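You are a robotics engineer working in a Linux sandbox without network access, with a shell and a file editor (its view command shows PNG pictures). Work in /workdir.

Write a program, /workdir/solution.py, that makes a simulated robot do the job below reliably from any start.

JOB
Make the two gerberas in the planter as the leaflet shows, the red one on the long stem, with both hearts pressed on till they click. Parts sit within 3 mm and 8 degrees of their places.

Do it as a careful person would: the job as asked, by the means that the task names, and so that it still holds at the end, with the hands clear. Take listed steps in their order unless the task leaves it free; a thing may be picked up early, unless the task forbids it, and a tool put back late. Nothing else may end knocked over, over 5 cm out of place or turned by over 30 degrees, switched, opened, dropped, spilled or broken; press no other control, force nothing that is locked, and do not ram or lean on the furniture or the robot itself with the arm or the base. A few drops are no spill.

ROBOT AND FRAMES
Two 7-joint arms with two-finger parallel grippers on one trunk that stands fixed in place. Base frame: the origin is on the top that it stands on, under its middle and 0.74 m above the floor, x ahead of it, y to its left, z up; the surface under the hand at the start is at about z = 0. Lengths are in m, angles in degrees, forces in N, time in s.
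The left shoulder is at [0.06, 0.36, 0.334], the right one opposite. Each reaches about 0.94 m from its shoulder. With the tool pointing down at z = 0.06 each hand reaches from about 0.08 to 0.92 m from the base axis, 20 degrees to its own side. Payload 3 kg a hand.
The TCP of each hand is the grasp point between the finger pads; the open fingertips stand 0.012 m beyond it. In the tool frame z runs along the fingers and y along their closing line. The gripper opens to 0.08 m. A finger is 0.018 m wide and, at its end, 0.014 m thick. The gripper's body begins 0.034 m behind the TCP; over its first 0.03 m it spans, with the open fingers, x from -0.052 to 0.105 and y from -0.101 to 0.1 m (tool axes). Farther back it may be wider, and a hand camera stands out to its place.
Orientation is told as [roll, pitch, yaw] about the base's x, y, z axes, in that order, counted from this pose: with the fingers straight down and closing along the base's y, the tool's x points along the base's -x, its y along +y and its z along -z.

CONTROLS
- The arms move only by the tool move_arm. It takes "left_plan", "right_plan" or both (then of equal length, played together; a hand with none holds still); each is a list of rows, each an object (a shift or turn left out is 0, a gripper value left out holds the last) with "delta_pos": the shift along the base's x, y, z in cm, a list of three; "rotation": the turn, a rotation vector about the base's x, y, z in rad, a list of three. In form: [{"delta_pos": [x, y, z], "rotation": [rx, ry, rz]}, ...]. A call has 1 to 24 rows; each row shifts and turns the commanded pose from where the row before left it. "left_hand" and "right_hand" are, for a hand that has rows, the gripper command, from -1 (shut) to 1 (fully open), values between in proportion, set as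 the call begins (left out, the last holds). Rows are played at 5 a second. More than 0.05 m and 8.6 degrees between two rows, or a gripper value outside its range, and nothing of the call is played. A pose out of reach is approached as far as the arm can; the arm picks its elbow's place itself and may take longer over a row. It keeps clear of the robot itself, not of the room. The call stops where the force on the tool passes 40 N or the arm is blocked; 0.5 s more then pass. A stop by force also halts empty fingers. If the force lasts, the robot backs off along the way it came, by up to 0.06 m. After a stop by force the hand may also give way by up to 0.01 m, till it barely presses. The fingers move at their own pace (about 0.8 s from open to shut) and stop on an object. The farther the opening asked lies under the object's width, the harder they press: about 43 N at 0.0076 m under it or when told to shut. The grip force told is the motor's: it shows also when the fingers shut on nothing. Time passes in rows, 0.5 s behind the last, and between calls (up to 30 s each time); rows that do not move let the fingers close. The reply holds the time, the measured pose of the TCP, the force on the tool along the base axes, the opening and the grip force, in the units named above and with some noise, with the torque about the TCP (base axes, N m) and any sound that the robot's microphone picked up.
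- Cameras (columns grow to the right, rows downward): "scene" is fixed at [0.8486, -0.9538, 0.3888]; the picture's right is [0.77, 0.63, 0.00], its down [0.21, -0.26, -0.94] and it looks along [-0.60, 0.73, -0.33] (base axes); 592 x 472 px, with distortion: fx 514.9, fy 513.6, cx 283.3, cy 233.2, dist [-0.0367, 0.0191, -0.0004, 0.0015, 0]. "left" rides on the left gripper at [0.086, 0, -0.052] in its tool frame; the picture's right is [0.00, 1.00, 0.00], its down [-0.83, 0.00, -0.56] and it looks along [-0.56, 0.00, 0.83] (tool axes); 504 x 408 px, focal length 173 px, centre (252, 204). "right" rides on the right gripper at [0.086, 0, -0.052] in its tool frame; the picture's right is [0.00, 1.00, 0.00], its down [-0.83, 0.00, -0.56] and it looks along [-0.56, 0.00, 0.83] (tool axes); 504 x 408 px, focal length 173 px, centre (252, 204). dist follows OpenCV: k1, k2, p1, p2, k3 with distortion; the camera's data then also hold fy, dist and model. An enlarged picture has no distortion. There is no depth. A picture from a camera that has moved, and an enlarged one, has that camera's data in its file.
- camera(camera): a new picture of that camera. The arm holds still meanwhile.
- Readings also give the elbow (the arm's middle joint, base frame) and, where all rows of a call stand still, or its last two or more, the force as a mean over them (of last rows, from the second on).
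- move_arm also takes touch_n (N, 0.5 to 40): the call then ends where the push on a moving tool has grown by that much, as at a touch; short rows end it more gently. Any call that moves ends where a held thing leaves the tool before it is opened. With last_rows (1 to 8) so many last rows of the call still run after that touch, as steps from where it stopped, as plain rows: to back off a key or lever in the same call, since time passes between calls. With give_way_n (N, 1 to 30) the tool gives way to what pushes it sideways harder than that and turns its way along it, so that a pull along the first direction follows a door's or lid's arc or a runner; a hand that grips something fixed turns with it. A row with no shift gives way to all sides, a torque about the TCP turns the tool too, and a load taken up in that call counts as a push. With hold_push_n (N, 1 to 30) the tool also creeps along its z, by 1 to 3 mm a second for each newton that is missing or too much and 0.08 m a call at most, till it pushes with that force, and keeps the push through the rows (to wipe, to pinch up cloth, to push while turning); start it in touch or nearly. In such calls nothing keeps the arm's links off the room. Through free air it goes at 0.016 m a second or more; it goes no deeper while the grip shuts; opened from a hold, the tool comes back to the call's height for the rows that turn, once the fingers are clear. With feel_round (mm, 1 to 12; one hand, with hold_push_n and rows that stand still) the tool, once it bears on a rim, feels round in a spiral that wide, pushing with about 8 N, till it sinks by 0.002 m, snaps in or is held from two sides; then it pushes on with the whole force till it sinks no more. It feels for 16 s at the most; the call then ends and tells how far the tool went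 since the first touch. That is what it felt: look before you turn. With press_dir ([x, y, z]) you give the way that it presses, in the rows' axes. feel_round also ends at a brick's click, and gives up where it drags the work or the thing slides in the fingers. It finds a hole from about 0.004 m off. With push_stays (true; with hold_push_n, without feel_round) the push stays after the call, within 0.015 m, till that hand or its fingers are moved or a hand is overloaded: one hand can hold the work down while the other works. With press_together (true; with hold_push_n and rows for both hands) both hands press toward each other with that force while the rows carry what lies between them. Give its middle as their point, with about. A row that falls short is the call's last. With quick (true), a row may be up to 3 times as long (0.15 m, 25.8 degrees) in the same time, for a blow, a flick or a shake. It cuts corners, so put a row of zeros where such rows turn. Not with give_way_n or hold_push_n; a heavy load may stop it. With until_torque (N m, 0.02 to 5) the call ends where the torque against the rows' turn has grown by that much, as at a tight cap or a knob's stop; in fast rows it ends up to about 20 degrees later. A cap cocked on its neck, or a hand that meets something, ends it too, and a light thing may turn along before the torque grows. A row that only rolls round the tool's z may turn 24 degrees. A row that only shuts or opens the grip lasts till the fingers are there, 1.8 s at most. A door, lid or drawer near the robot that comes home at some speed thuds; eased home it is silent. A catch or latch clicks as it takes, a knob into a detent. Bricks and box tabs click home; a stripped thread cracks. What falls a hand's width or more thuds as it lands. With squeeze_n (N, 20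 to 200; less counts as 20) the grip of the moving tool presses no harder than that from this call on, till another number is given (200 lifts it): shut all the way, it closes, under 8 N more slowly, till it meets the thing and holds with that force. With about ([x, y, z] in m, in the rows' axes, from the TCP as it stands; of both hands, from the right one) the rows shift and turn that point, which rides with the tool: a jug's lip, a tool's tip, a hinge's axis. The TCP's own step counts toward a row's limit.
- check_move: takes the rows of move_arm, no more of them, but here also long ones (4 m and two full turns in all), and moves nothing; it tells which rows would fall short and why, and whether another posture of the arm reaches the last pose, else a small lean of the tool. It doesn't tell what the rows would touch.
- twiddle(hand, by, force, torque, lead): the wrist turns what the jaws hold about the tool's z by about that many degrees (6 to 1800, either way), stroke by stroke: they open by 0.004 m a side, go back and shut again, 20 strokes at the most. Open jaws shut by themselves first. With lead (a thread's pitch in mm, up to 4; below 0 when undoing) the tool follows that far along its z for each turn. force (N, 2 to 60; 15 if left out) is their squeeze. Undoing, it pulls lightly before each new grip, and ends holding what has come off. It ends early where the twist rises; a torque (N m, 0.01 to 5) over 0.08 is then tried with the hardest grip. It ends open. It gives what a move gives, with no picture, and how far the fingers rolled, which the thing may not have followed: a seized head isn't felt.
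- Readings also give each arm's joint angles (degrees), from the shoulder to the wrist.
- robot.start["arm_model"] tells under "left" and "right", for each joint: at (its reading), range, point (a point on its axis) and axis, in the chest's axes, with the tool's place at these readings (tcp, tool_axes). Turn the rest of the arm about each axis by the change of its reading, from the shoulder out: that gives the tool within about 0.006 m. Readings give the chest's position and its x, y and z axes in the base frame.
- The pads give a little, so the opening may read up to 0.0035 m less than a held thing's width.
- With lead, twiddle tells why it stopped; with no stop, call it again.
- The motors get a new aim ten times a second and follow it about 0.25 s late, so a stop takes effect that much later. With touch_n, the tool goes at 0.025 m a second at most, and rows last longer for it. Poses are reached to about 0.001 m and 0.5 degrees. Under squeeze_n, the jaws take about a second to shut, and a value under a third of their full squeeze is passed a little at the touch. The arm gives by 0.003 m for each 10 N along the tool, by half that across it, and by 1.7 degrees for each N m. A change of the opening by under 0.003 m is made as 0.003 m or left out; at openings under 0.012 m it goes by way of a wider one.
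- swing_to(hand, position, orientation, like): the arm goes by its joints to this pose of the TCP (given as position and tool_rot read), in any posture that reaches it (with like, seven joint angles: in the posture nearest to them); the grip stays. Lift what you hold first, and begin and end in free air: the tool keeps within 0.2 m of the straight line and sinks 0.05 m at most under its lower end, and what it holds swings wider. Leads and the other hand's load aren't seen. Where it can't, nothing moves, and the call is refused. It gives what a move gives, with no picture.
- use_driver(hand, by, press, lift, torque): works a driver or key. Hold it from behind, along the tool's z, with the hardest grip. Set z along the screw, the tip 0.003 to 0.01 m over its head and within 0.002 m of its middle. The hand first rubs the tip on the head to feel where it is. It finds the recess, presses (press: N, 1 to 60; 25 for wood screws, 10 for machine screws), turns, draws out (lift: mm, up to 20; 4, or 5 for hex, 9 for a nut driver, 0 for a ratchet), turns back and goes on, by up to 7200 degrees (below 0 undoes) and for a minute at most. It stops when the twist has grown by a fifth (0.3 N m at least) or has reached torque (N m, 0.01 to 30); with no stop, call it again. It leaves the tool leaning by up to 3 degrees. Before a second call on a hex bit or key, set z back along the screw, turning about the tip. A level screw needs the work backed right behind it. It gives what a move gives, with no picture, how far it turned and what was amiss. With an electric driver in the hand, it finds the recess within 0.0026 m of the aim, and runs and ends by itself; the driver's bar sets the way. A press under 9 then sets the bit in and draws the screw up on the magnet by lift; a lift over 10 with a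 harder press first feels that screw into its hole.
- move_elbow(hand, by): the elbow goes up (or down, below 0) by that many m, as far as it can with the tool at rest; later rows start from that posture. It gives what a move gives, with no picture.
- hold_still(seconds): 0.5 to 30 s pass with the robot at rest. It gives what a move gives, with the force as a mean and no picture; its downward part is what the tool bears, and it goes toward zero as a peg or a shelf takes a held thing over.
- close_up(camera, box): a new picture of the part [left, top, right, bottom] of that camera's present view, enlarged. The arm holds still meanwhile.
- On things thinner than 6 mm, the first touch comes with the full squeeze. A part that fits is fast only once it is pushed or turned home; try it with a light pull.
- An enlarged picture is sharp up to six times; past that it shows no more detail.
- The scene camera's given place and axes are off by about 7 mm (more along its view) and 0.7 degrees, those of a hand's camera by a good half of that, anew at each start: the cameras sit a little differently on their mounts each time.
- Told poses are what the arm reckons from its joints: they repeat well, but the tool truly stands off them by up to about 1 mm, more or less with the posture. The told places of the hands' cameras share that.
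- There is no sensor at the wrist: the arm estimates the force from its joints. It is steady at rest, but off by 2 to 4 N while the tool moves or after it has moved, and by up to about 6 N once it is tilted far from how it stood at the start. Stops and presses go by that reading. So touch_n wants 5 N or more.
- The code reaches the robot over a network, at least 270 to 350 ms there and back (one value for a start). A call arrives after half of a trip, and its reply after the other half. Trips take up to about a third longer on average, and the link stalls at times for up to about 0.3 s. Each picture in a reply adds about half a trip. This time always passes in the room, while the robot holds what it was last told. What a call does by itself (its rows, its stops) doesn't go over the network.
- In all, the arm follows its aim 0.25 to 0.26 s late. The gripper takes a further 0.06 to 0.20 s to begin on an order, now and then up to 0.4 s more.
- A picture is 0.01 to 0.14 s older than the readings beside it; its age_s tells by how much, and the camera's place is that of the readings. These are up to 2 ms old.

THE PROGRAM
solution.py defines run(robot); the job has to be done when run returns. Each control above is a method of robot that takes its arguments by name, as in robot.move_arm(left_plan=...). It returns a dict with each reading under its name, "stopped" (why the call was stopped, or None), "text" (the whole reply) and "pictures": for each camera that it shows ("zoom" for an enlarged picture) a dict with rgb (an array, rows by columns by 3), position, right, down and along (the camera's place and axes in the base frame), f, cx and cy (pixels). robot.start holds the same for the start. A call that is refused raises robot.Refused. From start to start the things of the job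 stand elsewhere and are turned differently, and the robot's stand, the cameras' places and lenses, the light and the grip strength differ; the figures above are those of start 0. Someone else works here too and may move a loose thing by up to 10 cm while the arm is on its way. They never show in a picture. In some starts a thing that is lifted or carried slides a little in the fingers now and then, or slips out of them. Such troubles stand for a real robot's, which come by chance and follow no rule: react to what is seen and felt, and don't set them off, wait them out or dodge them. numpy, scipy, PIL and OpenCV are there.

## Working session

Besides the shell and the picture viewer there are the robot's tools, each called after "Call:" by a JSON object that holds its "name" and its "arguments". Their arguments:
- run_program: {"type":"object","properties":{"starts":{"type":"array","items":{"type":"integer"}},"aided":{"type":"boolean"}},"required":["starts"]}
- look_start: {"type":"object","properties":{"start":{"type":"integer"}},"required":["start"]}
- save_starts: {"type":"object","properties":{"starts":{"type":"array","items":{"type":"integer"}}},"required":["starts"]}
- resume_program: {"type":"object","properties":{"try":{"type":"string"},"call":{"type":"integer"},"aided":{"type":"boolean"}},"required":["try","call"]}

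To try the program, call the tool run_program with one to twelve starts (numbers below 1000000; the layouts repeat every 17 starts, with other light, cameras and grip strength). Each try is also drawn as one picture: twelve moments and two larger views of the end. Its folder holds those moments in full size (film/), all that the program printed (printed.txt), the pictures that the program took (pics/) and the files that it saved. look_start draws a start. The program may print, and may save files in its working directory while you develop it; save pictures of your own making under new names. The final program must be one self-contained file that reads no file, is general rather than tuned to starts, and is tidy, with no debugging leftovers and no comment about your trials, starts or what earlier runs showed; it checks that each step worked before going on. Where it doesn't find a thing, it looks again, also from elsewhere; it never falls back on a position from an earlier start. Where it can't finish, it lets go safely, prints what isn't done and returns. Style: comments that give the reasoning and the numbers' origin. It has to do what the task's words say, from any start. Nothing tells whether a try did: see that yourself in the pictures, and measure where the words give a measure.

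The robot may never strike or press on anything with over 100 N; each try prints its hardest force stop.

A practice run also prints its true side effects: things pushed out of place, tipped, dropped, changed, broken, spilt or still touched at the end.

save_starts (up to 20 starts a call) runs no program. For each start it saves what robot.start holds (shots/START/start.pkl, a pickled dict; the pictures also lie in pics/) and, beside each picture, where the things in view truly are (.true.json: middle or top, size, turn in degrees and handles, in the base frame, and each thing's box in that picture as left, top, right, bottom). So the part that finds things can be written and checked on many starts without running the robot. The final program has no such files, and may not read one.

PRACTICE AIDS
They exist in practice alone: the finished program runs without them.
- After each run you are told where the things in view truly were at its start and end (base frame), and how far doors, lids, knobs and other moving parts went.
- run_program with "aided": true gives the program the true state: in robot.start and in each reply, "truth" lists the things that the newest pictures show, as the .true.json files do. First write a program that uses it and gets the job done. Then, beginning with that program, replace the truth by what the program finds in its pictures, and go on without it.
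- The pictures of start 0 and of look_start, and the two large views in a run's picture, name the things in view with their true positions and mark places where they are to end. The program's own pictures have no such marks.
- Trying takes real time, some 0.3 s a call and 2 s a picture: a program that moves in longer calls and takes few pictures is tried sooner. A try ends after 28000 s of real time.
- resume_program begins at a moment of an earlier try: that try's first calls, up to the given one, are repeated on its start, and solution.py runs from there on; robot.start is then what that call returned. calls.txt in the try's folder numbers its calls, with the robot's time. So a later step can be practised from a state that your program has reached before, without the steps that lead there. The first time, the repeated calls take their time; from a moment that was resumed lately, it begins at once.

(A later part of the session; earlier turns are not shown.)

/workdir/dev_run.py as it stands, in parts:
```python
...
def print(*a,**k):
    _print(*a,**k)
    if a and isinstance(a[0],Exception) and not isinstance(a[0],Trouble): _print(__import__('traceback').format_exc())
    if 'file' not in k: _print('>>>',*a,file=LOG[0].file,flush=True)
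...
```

```bash
cd /workdir; grep -n "PICK\|READ\|>>>\|SHORT\|measure$" runs/043_start182/log.txt | cut -c1-460 | head -30; cat dev_log.py; sed -n '/PICK short/,$p' runs/043_start182/log.txt | sed -n 14,62p | cut -c1-180
```

```text
24:READ True [('short ste', 0.386, 0.025), ('long stem', 0.473, 0.075), ('sepal rin', 0.081, 0.139), ('sepal rin', 0.66, 0.382), ('large yel', 0.27, -0.027), ('large red', 0.428, 0.299), ('small yel', 0.567, 0.265), ('small red', 0.065, -0.101), ('heart', 0.49, 0.184), ('heart', 0.137, 0.077)] [0.254 0.228 0.052]
185:READ True [('short ste', 0.388, 0.029), ('long stem', 0.475, 0.078), ('sepal rin', 0.66, 0.384), ('sepal rin', 0.084, 0.142), ('large yel', 0.273, -0.023), ('large red', 0.431, 0.301), ('small yel', 0.57, 0.266), ('small red', 0.068, -0.097), ('heart', 0.493, 0.186), ('heart', 0.139, 0.081)] [0.257 0.231 0.052]
186:PICK short stem [0.388 0.029 0.131] right worth 0.020 pitch 0.00 True tilt 0
192:   sight 0.88 [ 0.2 -0.3  0. ] measure
196:   sight 0.84 [-0.   0.1  0. ] measure
212:   sight 0.10 [-15.1 -10.7   0. ] measure
213:>>> the socket is not where it was
222:READ False [('long stem', 0.475, 0.078), ('sepal rin', 0.66, 0.384), ('large yel', 0.273, -0.023), ('small yel', 0.57, 0.266), ('small red', 0.068, -0.097), ('heart', 0.493, 0.186), ('sepal rin', 0.084, 0.142), ('large red', 0.431, 0.301), ('heart', 0.139, 0.081)] [0.257 0.231 0.052]
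231:READ False [('long stem', 0.475, 0.078), ('sepal rin', 0.66, 0.384), ('sepal rin', 0.402, 0.136), ('large yel', 0.273, -0.023), ('large red', 0.431, 0.301), ('small yel', 0.57, 0.266), ('small red', 0.068, -0.097), ('heart', 0.493, 0.186), ('heart', 0.139, 0.081)] [0.257 0.231 0.052]
242:READ False [('long stem', 0.475, 0.078), ('sepal rin', 0.66, 0.384), ('sepal rin', 0.084, 0.142), ('large yel', 0.273, -0.023), ('large red', 0.431, 0.301), ('small yel', 0.57, 0.266), ('small red', 0.068, -0.097), ('heart', 0.493, 0.186), ('heart', 0.139, 0.081)] [0.257 0.231 0.052]
246:   sight 0.07 [-6.6 -8.4  0. ] measure
247:>>> the socket is not where it was
256:READ False [('long stem', 0.475, 0.078), ('sepal rin', 0.66, 0.384), ('large yel', 0.273, -0.023), ('small yel', 0.57, 0.266), ('small red', 0.068, -0.097), ('heart', 0.493, 0.186), ('sepal rin', 0.084, 0.142), ('large red', 0.431, 0.301), ('heart', 0.139, 0.081)] [0.257 0.231 0.052]
265:READ False [('long stem', 0.475, 0.078), ('sepal rin', 0.66, 0.384), ('sepal rin', 0.408, 0.136), ('large yel', 0.273, -0.023), ('large red', 0.431, 0.301), ('small yel', 0.57, 0.266), ('small red', 0.068, -0.097), ('heart', 0.493, 0.186), ('heart', 0.139, 0.081)] [0.257 0.231 0.052]
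276:READ False [('long stem', 0.475, 0.078), ('sepal rin', 0.66, 0.384), ('sepal rin', 0.084, 0.142), ('large yel', 0.273, -0.023), ('large red', 0.431, 0.301), ('small yel', 0.57, 0.266), ('small red', 0.068, -0.097), ('heart', 0.493, 0.186), ('heart', 0.139, 0.081)] [0.257 0.231 0.052]
280:   sight 0.12 [ -0.3 -16.2   0. ] measure
281:>>> the socket is not where it was
290:READ False [('long stem', 0.475, 0.078), ('sepal rin', 0.66, 0.384), ('large yel', 0.273, -0.023), ('small yel', 0.57, 0.266), ('heart', 0.493, 0.186), ('sepal rin', 0.084, 0.142), ('large red', 0.431, 0.301), ('small red', 0.068, -0.097), ('heart', 0.139, 0.081)] [0.257 0.231 0.052]
299:READ False [('long stem', 0.475, 0.078), ('sepal rin', 0.66, 0.384), ('large yel', 0.273, -0.023), ('large red', 0.431, 0.301), ('small yel', 0.57, 0.266), ('heart', 0.493, 0.186), ('sepal rin', 0.084, 0.142), ('small red', 0.068, -0.097), ('heart', 0.139, 0.081)] [0.257 0.231 0.052]
310:READ False [('long stem', 0.475, 0.078), ('sepal rin', 0.66, 0.384), ('sepal rin', 0.084, 0.142), ('large yel', 0.273, -0.023), ('large red', 0.431, 0.301), ('small yel', 0.57, 0.266), ('small red', 0.068, -0.097), ('heart', 0.493, 0.186), ('heart', 0.139, 0.081)] [0.257 0.231 0.052]
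314:   sight 0.08 [ -4.1 -15.9   0. ] measure
315:>>> the socket is not where it was
324:READ False [('long stem', 0.475, 0.078), ('sepal rin', 0.66, 0.384), ('large yel', 0.273, -0.023), ('small yel', 0.57, 0.266), ('heart', 0.493, 0.186), ('sepal rin', 0.084, 0.142), ('large red', 0.431, 0.301), ('small red', 0.068, -0.097), ('heart', 0.139, 0.081)] [0.257 0.231 0.052]
333:READ False [('long stem', 0.475, 0.078), ('sepal rin', 0.66, 0.384), ('sepal rin', 0.408, 0.152), ('large yel', 0.273, -0.023), ('large red', 0.431, 0.301), ('small yel', 0.57, 0.266), ('heart', 0.493, 0.186), ('small red', 0.068, -0.097), ('heart', 0.139, 0.081)] [0.257 0.231 0.052]
344:READ False [('long stem', 0.475, 0.078), ('sepal rin', 0.66, 0.384), ('sepal rin', 0.084, 0.142), ('large yel', 0.273, -0.023), ('large red', 0.431, 0.301), ('small yel', 0.57, 0.266), ('small red', 0.068, -0.097), ('heart', 0.493, 0.186), ('heart', 0.139, 0.081)] [0.257 0.231 0.052]
348:   sight 0.12 [ 3.6 -2.7  0. ] measure
349:>>> the socket is not where it was
358:READ False [('long stem', 0.475, 0.078), ('sepal rin', 0.66, 0.384), ('large yel', 0.273, -0.023), ('small yel', 0.57, 0.266), ('heart', 0.493, 0.186), ('sepal rin', 0.084, 0.142), ('large red', 0.431, 0.301), ('small red', 0.068, -0.097), ('heart', 0.139, 0.081)] [0.257 0.231 0.052]
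367:READ False [('long stem', 0.475, 0.078), ('sepal rin', 0.66, 0.384), ('sepal rin', 0.402, 0.154), ('large yel', 0.273, -0.023), ('large red', 0.431, 0.301), ('small yel', 0.57, 0.266), ('heart', 0.493, 0.186), ('small red', 0.068, -0.097), ('heart', 0.139, 0.081)] [0.257 0.231 0.052]
378:READ False [('long stem', 0.475, 0.078), ('sepal rin', 0.084, 0.142), ('sepal rin', 0.66, 0.384), ('large yel', 0.273, -0.023), ('large red', 0.431, 0.301), ('small yel', 0.57, 0.266), ('small red', 0.068, -0.097), ('heart', 0.493, 0.186), ('heart', 0.139, 0.081)] [0.257 0.231 0.052]

# ---- development only: a log of the calls
import pickle,time
class Logged:
    def __init__(self,robot):
        self.robot=robot; self.start=robot.start; self.Refused=robot.Refused; self.n=0; self.pics=0; self.truth=robot.start.get('truth'); self.file=open('log.txt','w'); self.t0=time.time()
    def __getattr__(self,name):
        def call(**k):
            import sys
            who=[]; f=sys._getframe(2)
            while f and len(who)<3:
                if f.f_code.co_name not in('call','run','<lambda>','<module>','_run_code','_run_module_code','run_path','_run_module_as_main'): who.append(f.f_code.co_name)
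                f=f.f_back
            try: r=getattr(self.robot,name)(**k)
            except self.Refused as e:
                print('REFUSED',name,e,k.get('hand'),np.round(k.get('position',0),3),np.round(k.get('like',0)),file=self.file,flush=True); raise
            self.n+=1
            if r.get('truth') is not None and r.get('pictures'): self.truth=r['truth']
            n=k.get('hand') or k.get('camera') or ('left' if 'left_plan' in k else 'right')
            line=f"{self.n} {time.time()-self.t0:.0f}s {name} {n} {'<'.join(who)}"
            if name in('camera','close_up'): self.pics+=1; line+=f' #{self.pics}'
            if n+'_position' in r:
                line+=f" t={r['clock']} {r[n+'_position']} {r[n+'_tool_rot']} F{r[n+'_wrist_force']} w={r[n+'_width']} q={np.round(r[n+'_joint angles']).astype(int).tolist()}".replace(', ',',')
                if 'like' in k: line+=' dq=%.1f'%abs(np.array(k['like'])-r[n+'_joint angles']).max()
            extra={a:b for a,b in r.items() if a not in self.start and 'mean' not in a and a not in('truth','pictures','taken','every row is in reach') and 'allow a turn' not in a and 'times' not in a}
            print(line,r.get('stopped') or '',extra or '',file=self.file,flush=True)
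            return r
        return call
68 190s close_up right look_at<sighted<close_on #34  
   sight 0.69 [-0.3  0.2  0. ] sighted
69 192s move_arm right grip<close_on<pick t=120.7 [0.3882,0.0288,0.1127] [0.1,-0.2,164.8] F[-1.7,-0.9,2.0] w=0.0053 q=[48,16,2,136,-1,29,-114]  
70 193s close_up right look_at<sighted<close_on #35  
   sight 0.59 [-0.4 -0.2 -0. ] sighted
71 197s move_arm right go<pick<pick t=122.9 [0.3874,0.0282,0.2127] [0.2,-0.1,164.8] F[-0.8,-1.8,-1.7] w=0.0053 q=[47,3,3,134,0,43,-115]  
72 198s close_up right look_at<remeasure<remeasure #36  
73 200s close_up right look_at<remeasure<remeasure #37  
74 202s close_up right look_at<remeasure<remeasure #38  
SLIDE [-0.  -0.1 -0.1] [ 0.1 -0.2 -0. ]
75 208s swing_to right swing<follow<travel t=127.5 [0.3101,0.2241,0.2045] [0.0,0.0,179.9] F[1.0,-1.7,0.6] w=0.0053 q=[65,23,2,107,-1,50,-112] dq=1.8  
76 210s check_move right can_go<approach<thread  
77 211s close_up right look_at<measure<thread #39  
   sight 0.10 [-15.1 -10.7   0. ] measure
>>> the socket is not where it was
78 215s swing_to left swing<follow<take_stock t=130.6 [0.3324,0.1303,0.7671] [0.0,0.0,-40.2] F[2.0,-0.4,-0.7] w=0.08 q=[39,-9,1,57,0,131,0] dq=0.8  
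79 217s camera left look<look_closely<take_stock #40  
80 218s close_up left look_closely<take_stock<fit #41  
81 220s close_up left look_closely<take_stock<fit #42  
82 222s close_up left look_closely<take_stock<fit #43  
83 224s close_up left look_closely<take_stock<fit #44  
84 226s close_up left look_closely<take_stock<fit #45  
85 227s close_up left look_closely<take_stock<fit #46  
READ False [('long stem', 0.475, 0.078), ('sepal rin', 0.66, 0.384), ('large yel', 0.273, -0.023), ('small yel', 0.57, 0.266), ('small red', 0.068, -0.097), ('heart', 0.493, 0.186)
86 235s swing_to left swing<follow<take_stock t=137.8 [0.4151,0.325,0.7674] [0.1,0.1,-5.8] F[0.4,-1.3,-2.0] w=0.08 q=[9,-8,-3,57,-1,132,0] dq=3.4  
87 237s camera left look<look_closely<take_stock #47  
88 239s close_up left look_closely<take_stock<fit #48  
89 241s close_up left look_closely<take_stock<fit #49  
90 242s close_up left look_closely<take_stock<fit #50  
91 244s close_up left look_closely<take_stock<fit #51  
92 246s close_up left look_closely<take_stock<fit #52  
93 247s close_up left look_closely<take_stock<fit #53  
READ False [('long stem', 0.475, 0.078), ('sepal rin', 0.66, 0.384), ('sepal rin', 0.402, 0.136), ('large yel', 0.273, -0.023), ('large red', 0.431, 0.301), ('small yel', 0.57, 0.2
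94 258s swing_to left swing<follow<take_stock t=146.7 [0.333,0.1301,0.7677] [0.0,0.1,-40.2] F[0.6,-0.7,-1.6] w=0.08 q=[37,-8,2,56,0,132,0] dq=4.4  
95 262s swing_to left swing<follow<take_stock t=148.7 [0.1552,0.0166,0.7672] [-0.1,0.1,-74.5] F[1.0,-1.2,-0.6] w=0.08 q=[71,-8,2,57,1,132,0] dq=3.4  
96 263s camera left look<look_closely<take_stock #54  
97 265s close_up left look_closely<take_stock<fit #55  
98 266s close_up left look_closely<take_stock<fit #56  
99 268s close_up left look_closely<take_stock<fit #57  
100 269s close_up left look_closely<take_stock<fit #58  
101 271s close_up left look_closely<take_stock<fit #59  
102 272s close_up left look_closely<take_stock<fit #60  
103 273s close_up left look_closely<take_stock<fit #61  
READ False [('long stem', 0.475, 0.078), ('sepal rin', 0.66, 0.384), ('sepal rin', 0.084, 0.142), ('large yel', 0.273, -0.023), ('large red', 0.431, 0.301), ('small yel', 0.57, 0.2
104 290s swing_to right swing<follow<travel t=160.8 [0.3128,0.2277,0.2047] [0.1,0.0,125.4] F[-2.5,-1.5,-0.1] w=0.0053 q=[66,24,0,106,0,51,-59] dq=0.5  
105 292s check_move right can_go<approach<thread  
106 293s close_up right look_at<measure<thread #62  
   sight 0.07 [-6.6 -8.4  0. ] measure
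>>> the socket is not where it was
```

```bash
cd /workdir; grep -n "PICK\|>>>\|SHORT\|SLIDE" runs/043_start175/log.txt | cut -c1-200 | head -20; awk '/PICK long/{c++} c>=1' runs/043_start175/log.txt | sed -n 14,52p | cut -c1-230; echo; grep -n -i "force" runs/043_start183/log.txt | cut -c1-300 | grep -v "push<lower" | head
```

```text
189:PICK heart [0.084 0.017 0.014] right worth -0.002 pitch 0.50 False tilt 0
221:PICK short stem [ 0.387 -0.181  0.131] left worth 0.019 pitch 0.00 True tilt 0
245:SLIDE [0.  0.  0.7] [-0.2  0.   0. ]
261:SLIDE [-0.   0.1 -0.1] [-0.2  0.1  0. ]
266:SHORT short stem -1.5 calls 4 off [-0.7 -0.5]
272:PICK long stem [ 0.349 -0.09   0.166] left worth 0.020 pitch 0.00 True tilt 0
297:SLIDE [-0.  -0.  -1.7] [0.6 0.2 0. ]
310:SLIDE [ 0. -0. -0.] [-0.1 -0.3 -0. ]
314:>>> the long stem stopped 3 mm short of its seat
327:SLIDE [-0.2 -0.1 -0. ] [-0.7  0.  -0. ]
334:>>> the long stem stopped 3 mm short of its seat
347:SLIDE [ 0.  -0.   1.2] [-0.1 -0.1  0. ]
350:SHORT long stem 1.8 calls 2 off [ 0.  -0.6]
356:PICK sepal ring [ 0.343 -0.387  0.011] left worth 0.015 pitch 0.50 True tilt 0
387:SLIDE [ 0.1 -0.  -0.1] [0. 0. 0.]
390:SHORT sepal ring -0.3 calls 2 off [-0.1 -0.8]
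396:PICK sepal ring [ 0.061 -0.226  0.011] left worth 0.013 pitch -0.35 False tilt 0
419:>>> the sepal ring has slipped out of the fingers
450:>>> SEARCH sepal ring [ 0.163 -0.029  0.006] score 1.76 [ 0.164 -0.03   0.006] tilt 0 pics 100
451:PICK sepal ring [ 0.164 -0.03   0.011] left worth 0.011 pitch 0.00 True tilt 0
138 404s move_arm left go<settle<pick t=257.7 [0.3499,-0.0893,0.1486] [0.1,0.0,-4.9] F[0.6,-1.3,0.2] w=0.0182 q=[56,14,1,130,-1,36,53]  
139 405s move_arm left go<settle<pick t=258.7 [0.3485,-0.0898,0.1473] [0.1,0.0,-4.9] F[0.4,-1.5,1.5] w=0.0182 q=[56,14,1,130,-1,35,53]  
140 406s move_arm left go<settle<pick t=259.8 [0.3503,-0.0903,0.1484] [0.1,0.0,-4.9] F[-0.2,-0.4,1.3] w=0.0182 q=[56,14,1,130,-1,36,53]  
141 408s close_up left look_at<sighted<close_on #51  
   sight 0.74 [ 1.  -0.2  0. ] sighted
142 409s move_arm left grip<close_on<pick t=261.6 [0.3502,-0.0904,0.1494] [0.1,0.0,-4.9] F[-0.4,-0.6,3.1] w=0.0053 q=[56,14,1,130,-1,36,53]  
143 411s close_up left look_at<sighted<close_on #52  
   sight 0.53 [-1.6  0.3  0. ] sighted
144 414s move_arm left go<pick<pick t=263.8 [0.3492,-0.0885,0.248] [0.1,0.0,-4.9] F[1.4,-1.0,0.2] w=0.0053 q=[55,4,2,127,0,49,52]  
145 415s close_up left look_at<remeasure<remeasure #53  
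146 417s close_up left look_at<remeasure<remeasure #54  
147 418s close_up left look_at<remeasure<remeasure #55  
SLIDE [-0.  -0.  -1.7] [0.6 0.2 0. ]
148 423s swing_to left swing<follow<travel t=268.9 [0.2348,-0.2249,0.2381] [0.0,0.7,-94.6] F[1.4,-1.7,-0.5] w=0.0053 q=[71,17,2,111,-1,53,-20] dq=3.0  
149 424s check_move left can_go<approach<thread  
150 426s close_up left look_at<measure<thread #56  
   sight 0.89 [ 1.9 -0.5  0. ] measure
151 427s check_move left can_go<measure<thread  
152 431s move_arm left go<measure<thread t=273.0 [0.2307,-0.2732,0.2283] [0.0,0.7,-95.1] F[1.7,0.4,0.6] w=0.0053 q=[72,25,3,100,-2,56,-19]  
153 433s close_up left look_at<measure<thread #57  
   sight 0.93 [0.4 0.1 0. ] measure
154 435s move_arm left go<thread<place t=274.8 [0.2379,-0.2167,0.2286] [-0.1,0.7,-95.1] F[1.2,-1.3,0.5] w=0.0053 q=[70,16,3,113,-1,52,-21]  
155 437s close_up left look_at<remeasure<remeasure #58  
156 439s close_up left look_at<remeasure<remeasure #59  
157 440s close_up left look_at<remeasure<remeasure #60  
SLIDE [ 0. -0. -0.] [-0.1 -0.3 -0. ]
158 443s move_arm left go<settle<lower t=277.5 [0.2374,-0.2177,0.2015] [0.0,0.7,-95.1] F[0.6,-2.7,0.9] w=0.0053 q=[70,19,3,114,-2,48,-21]  
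159 451s move_arm left push<lower<lower t=282.2 [0.2373,-0.2173,0.1696] [0.0,0.7,-95.1] F[2.0,-1.6,1.1] w=0.0053 q=[72,22,1,115,-1,44,-22] stopped in row 19 (left hand): the force on the tool changed by as much as was asked; the c
160 453s move_arm left go<rise<lower t=283.4 [0.237,-0.217,0.2285] [-0.1,0.7,-95.1] F[1.5,-2.0,0.5] w=0.0053 q=[71,16,2,113,-1,52,-22]  
>>> the long stem stopped 3 mm short of its seat
161 458s swing_to left swing<follow<travel t=286.1 [0.2283,-0.2199,0.2383] [0.0,0.6,-144.6] F[0.0,-0.3,0.6] w=0.0053 q=[76,15,-2,113,0,52,-71] dq=0.6  
162 458s check_move left can_go<approach<thread  
163 460s close_up left look_at<measure<thread #61  
   sight 0.83 [0.2 0.1 0. ] measure
164 460s check_move left can_go<measure<thread  
165 465s move_arm left go<measure<thread t=290.2 [0.1875,-0.248,0.2286] [0.0,0.7,-144.7] F[1.3,0.0,1.4] w=0.0053 q=[78,19,0,109,-1,52,-66]  
166 466s close_up left look_at<measure<thread #62  
   sight 0.93 [-0.1 -0.3  0. ] measure
167 468s move_arm left go<thread<place t=292.0 [0.2355,-0.2148,0.2281] [0.0,0.2,-145.3] F[0.6,-1.5,1.3] w=0.0053 q=[74,16,-1,114,0,50,-72]  

426:240 562s move_arm left go<pick<pick t=363.1 [0.2137,0.0134,0.0163] [-0.1,0.1,170.1] F[1.3,-0.6,0.1] w=0.0315 q=[65,20,0,156,-3,3,-121] stopped in row 2 (left hand): the force on the tool passed its limit at 40 N (the readings are from after the stop); the commanded pose is now the measured one {
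608:378 900s move_arm left push<lay_down<set_aside t=569.7 [0.2435,-0.0159,0.0165] [0.0,-19.7,-90.1] F[0.8,0.2,1.6] w=0.0269 q=[35,30,22,157,-2,-21,-35] stopped in row 8 (left hand): the force on the tool changed by as much as was asked; the commanded pose now lies on the row's line, as far along as
```

```bash
cd /workdir; sed -n 326,354p runs/043_start175/log.txt | cut -c1-200; echo; sed -n 408,436p runs/043_start183/log.txt | cut -c1-520; grep -h "^SHORT" runs/04[123]*/log.txt runs/03[789]*/log.txt | awk '{k=$2; v=($3=="ring"||$3=="stem")?$4:(($4=="ring")?$5:$3); print k, v}' | python3 -c "
import sys,collections,numpy as np
d=collections.defaultdict(list)
for l in sys.stdin:
    k,v=l.split(); d[k].append(float(v))
for k,v in d.items(): print(k,len(v),np.round(np.percentile(v,[0,5,50,95,100]),1))"
```

```text
170 473s close_up left look_at<remeasure<remeasure #65  
SLIDE [-0.2 -0.1 -0. ] [-0.7  0.  -0. ]
171 475s move_arm left go<settle<lower t=294.9 [0.2332,-0.2157,0.2013] [-0.1,0.3,-145.3] F[0.0,0.8,0.5] w=0.0053 q=[74,18,0,115,0,47,-72]  
172 477s move_arm left go<settle<lower t=295.9 [0.2336,-0.2169,0.2017] [0.0,0.3,-145.3] F[0.9,0.3,0.4] w=0.0053 q=[74,18,0,115,0,47,-72]  
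173 478s move_arm left go<settle<lower t=297.0 [0.2337,-0.2169,0.2007] [0.0,0.3,-145.3] F[1.1,0.4,0.2] w=0.0053 q=[74,18,0,115,0,47,-72]  
174 480s move_arm left go<settle<lower t=298.1 [0.234,-0.2155,0.2015] [0.0,0.3,-145.3] F[2.3,0.1,0.6] w=0.0053 q=[74,18,0,115,0,47,-72]  
175 488s move_arm left push<lower<lower t=302.7 [0.2346,-0.2161,0.1695] [-0.1,0.3,-145.3] F[1.8,-2.4,2.3] w=0.0053 q=[75,21,-2,116,1,44,-72] stopped in row 19 (left hand): the force on the tool change
176 491s move_arm left go<rise<lower t=304.0 [0.2342,-0.2151,0.2286] [0.0,0.3,-145.3] F[1.5,-1.5,0.3] w=0.0053 q=[75,16,-1,114,0,51,-72]  
>>> the long stem stopped 3 mm short of its seat
177 496s swing_to left swing<follow<travel t=306.6 [0.2264,-0.2105,0.2386] [0.0,0.0,165.3] F[0.5,-1.4,0.7] w=0.0053 q=[72,14,2,115,0,51,-121] dq=0.9  
178 497s check_move left can_go<approach<thread  
179 498s close_up left look_at<measure<thread #66  
   sight 0.87 [-0.1  0.1  0. ] measure
180 499s check_move left can_go<measure<thread  
181 504s move_arm left go<measure<thread t=310.7 [0.1789,-0.1975,0.228] [0.1,0.0,164.8] F[1.6,-0.8,2.3] w=0.0053 q=[74,11,4,121,-1,48,-116]  
182 505s close_up left look_at<measure<thread #67  
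   sight 0.89 [ 0.1 -0.1  0. ] measure
183 508s move_arm left go<thread<place t=312.5 [0.2346,-0.2125,0.2281] [-0.1,-0.6,165.2] F[0.2,-1.1,1.0] w=0.0053 q=[70,15,3,114,0,51,-122]  
184 509s close_up left look_at<remeasure<remeasure #68  
185 511s close_up left look_at<remeasure<remeasure #69  
186 513s close_up left look_at<remeasure<remeasure #70  
SLIDE [ 0.  -0.   1.2] [-0.1 -0.1  0. ]
187 515s move_arm left go<settle<lower t=315.4 [0.2346,-0.213,0.2026] [-0.1,-0.6,165.2] F[1.3,-2.2,-1.5] w=0.0053 q=[73,18,0,115,1,48,-122]  
188 523s move_arm left push<lower<lower t=320.0 [0.235,-0.2134,0.1695] [-0.1,-0.6,165.2] F[1.8,-2.9,0.9] w=0.0053 q=[72,21,0,116,0,44,-122] stopped in row 19 (left hand): the force on the tool changed
SHORT long stem 1.8 calls 2 off [ 0.  -0.6]
189 526s move_arm left go<thread<place t=321.0 [0.2347,-0.2127,0.1696] [0.0,-0.4,165.2] F[2.9,-3.2,0.3] w=0.0053 q=[72,21,0,116,0,43,-122]  
190 528s move_arm left grip<let_go<place t=322.3 [0.2347,-0.2127,0.1696] [0.0,-0.4,165.2] F[2.3,-2.6,0.4] w=0.0182 q=[72,21,0,116,0,43,-122]  
191 530s move_arm left go<rise<place t=323.7 [0.2346,-0.2118,0.2596] [-0.1,-0.4,165.2] F[0.7,-1.4,-2.0] w=0.0182 q=[71,13,2,113,0,55,-122]  
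192 532s close_up left look_at<shows<place #71  

SHORT large yellow ring -0.3 calls 2 off [ 0.1 -0.8]
227 535s move_arm left go<thread<place t=342.4 [0.3183,-0.2962,0.1394] [-0.1,-0.3,129.7] F[0.6,0.0,-0.4] w=0.0175 q=[68,40,0,88,0,52,-162]  
228 536s move_arm left grip<let_go<place t=343.6 [0.3182,-0.2963,0.1394] [-0.1,-0.3,129.7] F[0.6,0.0,-0.4] w=0.0315 q=[68,40,0,88,0,52,-162]  
229 537s move_arm left go<rise<place t=345.0 [0.3179,-0.2967,0.2291] [-0.1,-0.2,129.6] F[-0.5,0.0,-0.6] w=0.0315 q=[69,33,0,86,0,61,-162]  
230 538s close_up left look_at<shows<place #81  
   sight 0.72 [ 0.2 -0.2  0. ] shows
PICK large red ring [0.214 0.014 0.011] left worth 0.020 pitch 0.00 True tilt 0
231 541s move_arm left grip<pick<pick t=347.4 [0.3181,-0.2968,0.229] [-0.1,-0.3,129.7] F[-0.5,-0.2,-0.5] w=0.0315 q=[69,34,0,86,0,61,-162]  
232 544s swing_to left swing<follow<travel t=350.0 [0.2773,-0.1723,0.2556] [11.4,7.6,168.3] F[1.8,-0.5,0.2] w=0.0315 q=[72,4,-4,129,1,32,-125] dq=3.7  
233 546s swing_to left swing<follow<travel t=351.9 [0.2142,0.0141,0.1169] [0.0,0.1,170.2] F[1.0,-1.7,0.3] w=0.0315 q=[69,-1,-3,160,0,21,-124] dq=2.7  
234 547s check_move left can_go<approach<pick  
235 549s close_up left look_at<measure<pick #82  
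   sight 0.86 [ 0.2 -0.3  0. ] measure
236 549s check_move left can_go<measure<pick  
237 554s move_arm left go<measure<pick t=357.1 [0.1535,0.0246,0.0568] [-0.1,0.1,170.1] F[1.0,0.4,2.1] w=0.0315 q=[73,9,1,164,-2,8,-114]  
238 555s close_up left look_at<measure<pick #83  
   sight 0.83 [-0.3  0.2  0. ] measure
239 559s move_arm left go<pick<pick t=360.9 [0.2148,0.014,0.047] [-0.1,0.0,170.1] F[-0.2,1.0,0.2] w=0.0315 q=[64,14,1,158,-2,8,-122]  
240 562s move_arm left go<pick<pick t=363.1 [0.2137,0.0134,0.0163] [-0.1,0.1,170.1] F[1.3,-0.6,0.1] w=0.0315 q=[65,20,0,156,-3,3,-121] stopped in row 2 (left hand): the force on the tool passed its limit at 40 N (the readings are from after the stop); the commanded pose is now the measured one {'stops so far': '1, the hardest at 40 N', 'stopped in row 2 (left hand)': 'the force on the tool passed its limit at 40 N (the readings are from after the stop); the commanded pose is now the measured one'}
241 563s close_up left look_at<sighted<close_on #84  
   sight 0.88 [-0.5  0.6  0. ] sighted
242 566s move_arm left grip<close_on<pick t=365.2 [0.2136,0.0136,0.0163] [-0.1,0.0,170.1] F[1.2,-0.6,0.2] w=0.0181 q=[65,20,0,156,-3,3,-121]  {'stops so far': '1, the hardest at 40 N'}
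243 567s close_up left look_at<sighted<close_on #85  
   sight 0.88 [-0.6  0.2  0. ] sighted
244 570s move_arm left go<pick<pick t=367.3 [0.2138,0.0142,0.1165] [-0.1,0.0,170.1] F[0.8,0.7,-1.4] w=0.0181 q=[62,-1,4,160,0,21,-124]  {'stops so far': '1, the hardest at 40 N'}
245 573s swing_to left swing<follow<travel t=369.4 [0.2316,-0.0993,0.1965] [-4.8,-2.6,174.4] F[1.9,1.0,-0.5] w=0.0181 q=[62,4,7,134,0,47,-116] dq=3.7  {'stops so far': '1, the hardest at 40 N'}
246 575s swing_to left swing<follow<travel t=371.0 [0.2928,-0.1801,0.2925] [0.2,-0.1,-179.8] F[0.0,0.3,-3.4] w=0.0181 q=[67,9,0,113,0,58,-113] dq=0.6  {'stops so far': '1, the hardest at 40 N'}
247 577s check_move left can_go<approach<thread  
248 578s close_up left look_at<measure<thread #86  
short 52 [-1.8 -1.2  0.1  1.   1.2]
long 52 [-0.9 -0.8  0.2  1.2  2.3]
sepal 103 [-1.4 -1.  -0.1  1.3  1.8]
large 104 [-1.5 -1.2 -0.1  1.1  1.6]
small 104 [-1.8 -1.1  0.1  1.2  1.6]
heart 101 [-0.8  0.7  1.9  3.4  4. ]
```

```bash
cd /workdir; cat dev_inject.py dev_inject2.py dev_run.py; cat ed.py; cat src/e_find_z.py
```

```text
# ---- development only: let parts fall on purpose
RNG=[None]; BUDGET={}
_call=Hand.call
def call(self,control,**k):
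    if RNG[0] is None: RNG[0]=np.random.default_rng(int(abs(self.robot.start['pictures']['scene']['position'][0])*1e6)+SEED)
    who=sys._getframe(1).f_code.co_name; up=[f.name for f in __import__('traceback').extract_stack()]
    if self.held and 'place' in up and who in('swing','go') and 'lower' not in up and self.carried().foot()[2]>.09:
        kind=self.held.kind; n=BUDGET.get(kind,0)
        if n<(2 if kind in(SEPAL,HEART) else 1) and RNG[0].random()<(P_STEM if kind in STEMS else P_DROP):
            BUDGET[kind]=n+1; d=(np.array(k['position'])-self.tcp) if 'position' in k else np.zeros(3); d=d*min(1,.06/max(np.linalg.norm(d),1e-6))
            note('>>> INJECT',kind.name,self.tcp.round(3),'from socket %.3f'%min(apart(self.tcp,s) for s in JOB[0].sockets))
            _call(self,'move_arm',**self.rows(d,step=.02),**{self.name+'_hand':(self.held.width+.01)/.04-1}); self.grip(0)
    return _call(self,control,**k)
Hand.call=call
JOB=[]; _work=Job.work
def work(self): JOB.append(self); _work(self)
Job.work=work
SEED,P_DROP,P_STEM=0,.3,.05

# ---- development only: let parts fall over their flower on purpose
_push=Hand.push; SEEN={}
def push(self,shift,force):
    up=[f.name for f in __import__('traceback').extract_stack()]
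    if self.held and 'lower' in up:
        kind=self.held.kind; key=(kind,len(JOB[0].flowers[0]),len(JOB[0].flowers[1])); n=SEEN[key]=SEEN.get(key,0)+1
        if n==1:
            mode='beside' if kind in BESIDE and key[1]>key[2] else 'aligned' if key[1]==key[2] else 'threaded'
            note('>>> INJECT',kind.name,mode)
            if mode=='threaded': _push(self,-.007*UP,7)
            if mode=='beside': self.go(self.tcp+.012*UP+.035*camera_side(self.axes))
            self.robot.move_arm(**{self.name+'_plan':[{}],self.name+'_hand':(self.held.width+.01)/.04-1}); self.grip(0)
            if self.held: self.held=None; raise Slipped('injected')
    return _push(self,shift,force)
Hand.push=push
JOB=[]; _work=Job.work
def work(self): JOB.append(self); _work(self)
Job.work=work
BESIDE=(SMALL_RED,)

import sys
def note(*a): print(*a,file=LOG[0].file,flush=True)
LOG=[]
_print=print
def print(*a,**k):
    _print(*a,**k)
    if a and isinstance(a[0],Exception) and not isinstance(a[0],Trouble): _print(__import__('traceback').format_exc())
    if 'file' not in k: _print('>>>',*a,file=LOG[0].file,flush=True)
_sight=Outline.sight
def sight(self,view,point,axis,reach):
    ray,m=_sight(self,view,point,axis,reach); d=point-view.eye; off=ray*(d@axis/(ray@axis))-d; who=sys._getframe(1).f_code.co_name
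    LOG[0].cases.append(dict(pic=LOG[0].pics,eye=view.eye,axes=view.axes,f=view.f,middle=view.middle,point=point,axis=axis,reach=reach,who=who,match=m,outline=(self.arcs,self.sides,self.rough,self.leaning)))
    note('   sight %.2f'%m,(off*1000).round(1),who); return ray,m
Outline.sight=sight
def odd():
    for t in LOG[0].truth or []:
        if t['name'] in NAMES and t['tilt']>3: note('>>> odd',t['name'],t['centre'],'yaw',t['yaw'],'tilt',t['tilt'],t['foot_top_z'])
_read=Bench.read
def read(self,views,before):
    r=_read(self,views,before); note('READ',r,[(p.kind.name[:9],*p.point[:2].round(3).tolist()) for p in self.loose()],np.round(self.room.planter[0],3) if self.room.planter else None); odd(); return r
Bench.read=read
_pick=Job.pick
def pick(self,part,g): note('PICK',part.kind.name,part.point.round(3),g.hand.name,'worth %.3f'%g.worth,'pitch %.2f'%upright_pitch(g.held),g.direct,'tilt %.0f'%np.degrees(np.arccos(part.axis[2]))); return _pick(self,part,g)
Job.pick=pick
_rem=Hand.remeasure
def remeasure(self):
    p,a=self.held.point.copy(),self.held.axis.copy(); _rem(self)
    note('SLIDE',((self.held.point-p)*1000).round(1),np.degrees(self.held.axis-a).round(1))
Hand.remeasure=remeasure
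_lower=Job.lower
def lower(self,hand,mouth,depth):
    n=LOG[0].n; _lower(self,hand,mouth,depth); note('SHORT',hand.held.kind.name,round(1000*(hand.carried().foot()[2]-mouth[2]+depth),1),'calls',LOG[0].n-n,'off',(1000*(hand.carried().foot()-mouth)[:2]).round(1))
Job.lower=lower
_run=run
def run(robot):
    LOG.append(Logged(robot)); LOG[0].cases=[]
    try: _run(LOG[0])
    finally: pickle.dump(LOG[0].cases,open('cases.pkl','wb'))
_best=Search.best
def best(self,place,reach):
    s,p=_best(self,place,reach); note('>>> SEARCH',self.kind.name,place.round(3),'score %.2f'%s,p.middle().round(3),'tilt %.0f'%np.degrees(np.arccos(p.axis[2])),'pics',LOG[0].pics); odd()
    r=self.room; pickle.dump(dict(kind=self.kind.name,aim=place,reach=reach,views=[dict(jpg=cv2.imencode('.png',v.rgb)[1],eye=v.eye,axes=v.axes,f=v.f,middle=v.middle) for v in self.views],
        state=dict(leaflet=r.leaflet,planter=r.planter,block=r.block,parts=[(p.kind.name,p.point,p.axis) for p in r.parts])),open('search%d.pkl'%LOG[0].n,'wb'))
    return s,p
Search.best=best
def sub(f,a,b,n=1):
    s=open(f).read(); assert s.count(a)>=1,(f,a); assert n==0 or s.count(a)==1,(f,a,'many'); open(f,'w').write(s.replace(a,b))
def between(f,a,b,new):
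    s=open(f).read(); i=s.index(a); j=s.index(b,i) if b else len(s); open(f,'w').write(s[:i]+new+s[j:])
A='src/a_kin.py'; B='src/b_plan.py'; C='src/c_fit.py'; H='src/d_hand.py'; F='src/e_find.py'; J='src/f_job.py'


# ---------------------------------------------------------------- parts that lie anyhow

# A part as it looks from one of its ends (way: 1 from the top, -1 from the foot), with heights counted from that end.
# edges: what shows there; inner and outer: just within and without its silhouette;
# skin: points of its patterned surface.
Figure = namedtuple("Figure", "way edges inner outer skin")


def dish(inner, outer, height, sag=0.0):
    """Points spread over a ring, which sinks by the sag towards its rim."""
    k = np.arange(160)
    radius = np.sqrt(inner ** 2 + (outer ** 2 - inner ** 2) * k / 160)
    return np.c_[radius * np.cos(2.4 * k), radius * np.sin(2.4 * k), height - sag * (radius / outer) ** 2]


def figures(kind):
    """How a part looks from either end; radii and heights as for the outlines above."""
    if kind in STEMS:
        def rod(more):
            flanks = [(0.003, 0, 0.003, -PIN, 1), (0.0085, -PIN, 0.004, -0.056, 1),
                      (0.004, -0.06, 0.004, -kind.height, 2)]
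            return Outline([(0.001, end, 0, 360, 0.4) for end in (1.5 * more, -kind.height - 1.5 * more)],
                           [(r0 + more, h0, r1 + more, h1, weight) for r0, h0, r1, h1, weight in flanks])

        edges = Outline([], stem_outline(kind).sides + [(0.0085, -PIN - 0.002, 0.004, -0.056, 0.5)])
        return [Figure(1, edges, rod(-0.002), rod(0.002), None)]
    if kind is HEART:
        def drum(more, upper, lower):
            radius = 0.014 + more
            return Outline([(radius, upper, 90, 270, 1), (radius, lower, -90, 90, 1)],
                           [(radius, upper, radius, lower, 0.4)])

        foot = Outline([(0.0138, 0, 90, 270, 0.6), (0.014, -0.01, -90, 90, 0.4), (0.003, -0.001, 0, 360, 1)],
                       rough=0.0005)
        dome = dish(0, 0.012, 0, 0.003)
        return [Figure(1, HEART_OUTLINE, drum(-0.003, -0.004, -0.012), drum(0.003, -0.002, -0.014), dome),
                Figure(-1, foot, drum(-0.003, -0.002, -0.01), drum(0.003, 0, -0.012), dish(0, 0.007, 0))]
    foot = Outline([(0.0094, 0, 0, 360, 1), (0.0032, -0.0012, 0, 360, 1), (0.0044, 0, 0, 360, 0.3)])
    return [Figure(way, edges, Outline([(r, height, 0, 360, 1) for r in (kind.radius - 0.007, kind.radius / 2)]),
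                   Outline([(kind.radius + 0.002, height, 0, 360, 1)]), dish(0.012, kind.radius - 0.003, height))
            for way, edges, height in ((1, HUB_OUTLINE, -0.0085), (-1, foot, -0.002))]


class Search:
    """The search for one part in close views from several sides."""

    def __init__(self, views, kind, room):
        self.views, self.kind, self.room = views, kind, room
        self.colours = [Chart(view, room).strange(kind.colour, room) for view in views]
        self.greys = [np.log(view.rgb.mean(2, dtype=np.float32) + 20) for view in views]

    def score(self, figure, middle, axis, slack):
        """How well the views bear out poses that are right within the slack.

        Colour and edges give up to 1 each, and the views' agreement on the pattern up to 0.5;
        so it takes more than one of them to get well over 1."""
        kind, inner, outer, shape, patterns = self.kind, 0, 0, 0, []
        end = middle + axis * kind.height / 2
        for view, colour, grey in zip(self.views, self.colours, self.greys):
            def blurred(image, blur):
                return cv2.GaussianBlur(image, (0, 0), blur * view.scale(middle))

            def coloured(outline):
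                pixels, normals = outline.drawn(view, end, axis)
                return dot(looked_up(colour, pixels), np.linalg.norm(normals, axis=-1))

            colour = blurred(colour, max(slack, 0.0007))
            inner, outer = inner + coloured(figure.inner), outer + coloured(figure.outer)
            shape += figure.edges.match(view, end, axis, slack / 2)
            if kind not in STEMS:
                first = unit(np.cross(axis, heading(1)))
                skin = view.pixels(end[:, None] + figure.skin @ np.stack([first, np.cross(axis, first), axis], -2))
                pattern = blurred(grey, max(slack / 2, 0.0005)) - blurred(grey, max(2 * slack, 0.002))
                patterns.append(unit(np.tanh(10 * looked_up(pattern, skin))))
        shape += 0.5 * sum(dot(a, b) for a, b in zip(patterns, patterns[1:] + patterns[:1]))
        # Any printed or round thing has a pattern and edges, so they count only where the colour is right.
        score = inner - outer + shape * np.minimum(2 * inner / len(self.views), 1)
        # It can't reach into the table, nor be in the place of another part.
        sunk = np.maximum(self.half_height(axis) - middle[:, 2] - 0.004, 0)
        taken = np.any([np.linalg.norm(middle - part.middle(), axis=1) < (0.016 if part.kind is HEART else 0.007)
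                        for part in self.room.parts], axis=0)
        return score / len(self.views) - 40 * sunk - taken

    def half_height(self, axis):
        return self.kind.height / 2 * abs(axis[..., 2]) + 0.9 * self.kind.radius * apart(axis, 0)

    def evolve(self, figure, place, reach):
        """Breed poses from a scatter round a place, looking ever more sharply. Half of them begin lying flat."""
        rng, kind = np.random.default_rng(0), self.kind
        count = 30000 if kind in STEMS else 5000        # a thin thing is the more easily missed
        middle, propped = level(place + rng.uniform(-reach, reach, (count, 3))), rng.integers(2, size=count)
        if kind in STEMS:
            lean = np.pi / 2 + propped * rng.normal(0, 0.3, count)
        else:
            lean = propped * rng.uniform(0, np.pi / 2, count)
        axis = (turn(2, rng.uniform(0, 2 * np.pi, count)) @ turn(1, lean))[..., 2]
        ground = place[2] if place[2] > PLANTER[2] + 0.03 else self.room.ground(middle)
        middle[:, 2] = ground + self.half_height(axis) + propped * rng.uniform(-0.005, 0.01, count)
        for slack in np.geomspace(0.004, 0.00015, 16):
            scores = self.score(figure, middle, axis, slack)
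            best = np.argsort(-scores)[:40]
            steps = rng.normal(0, slack, (2, 12, 40, 3)) * np.linspace(0, 1.5, 12)[:, None, None]
            middle = np.vstack(middle[best] + steps[0])
            axis = unit(np.vstack(axis[best] + steps[1] / max(kind.radius, kind.height / 2)))
            if kind in STEMS:
                axis[40:80] *= -1       # it is nearly alike from both ends
        return scores.max(), middle[0], axis[0] * figure.way

    def best(self, place, reach):
        """The score and the pose of what is most like the part within reach of a place."""
        score, middle, axis = max((self.evolve(figure, place, reach) for figure in figures(self.kind)),
                                  key=lambda found: found[0])
        half, ground = self.kind.height / 2, self.room.ground(middle)
        # The height tells more surely than the lean that it lies flat.
        if abs(axis[2]) > 0.96 and middle[2] < ground + half + 0.002:
            axis, middle[2] = UP * np.sign(axis[2]), middle[2] if ground else half
        return score, Part(self.kind, middle + half * axis, axis)


def hiding_places(charts, kind, room, near):
    """Where to look for a missing part, the likeliest first: where views from above show its colour
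    unaccounted for; then on and round the planter, whose colours and flowers may hide it."""
    found = []
    for chart in charts:
        strange = (chart.strange(kind.colour, room) == 1).astype(np.uint8)
        strange = cv2.morphologyEx(strange, cv2.MORPH_OPEN, np.ones((3, 3)))
        _, _, sizes, pixels = cv2.connectedComponentsWithStats(strange)
        for size, pixel in zip(sizes[1:, cv2.CC_STAT_AREA], pixels[1:]):
            ray = np.linspace(chart.view.at_height(pixel, 0.2), chart.view.at_height(pixel, 0.01), 60)
            # A sixth of a heart has 1 square centimetre, a large ring 65.
            if 0.0001 < size / chart.view.scale(ray[-1]) ** 2 < 0.009 and work_area(room, ray[-1]):
                found.append(ray[np.argmax(np.append(room.distance(ray[:-1]) < 0.006, True))])
    found = [place for place in found if apart(place, near) < FALL]

    def doubt(place):
        # The part itself lies near the hand, and shows in most views.
        return apart(place, near) / 0.2 - 3 * sum(apart(np.array(found), place) < 0.03) / len(charts)

    places = []
    for place in sorted(found, key=doubt):
        if len(places) < 4 and all(apart(place, other) > 0.04 for other in places):
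            places.append(place)
    middle, yaw = room.planter
    round_it = [middle + turn(2, yaw) @ [x, y, -0.03 * bool(y)] for y in (0, 0.07, -0.07) for x in (-0.08, 0, 0.08)]
    heads = [part.point for part in room.parts if part.kind is SEPAL and part.point[2] > 0.1]
    return places[:2] + sorted(places[2:] + round_it + heads + [level(near)], key=lambda place: apart(place, near))
```

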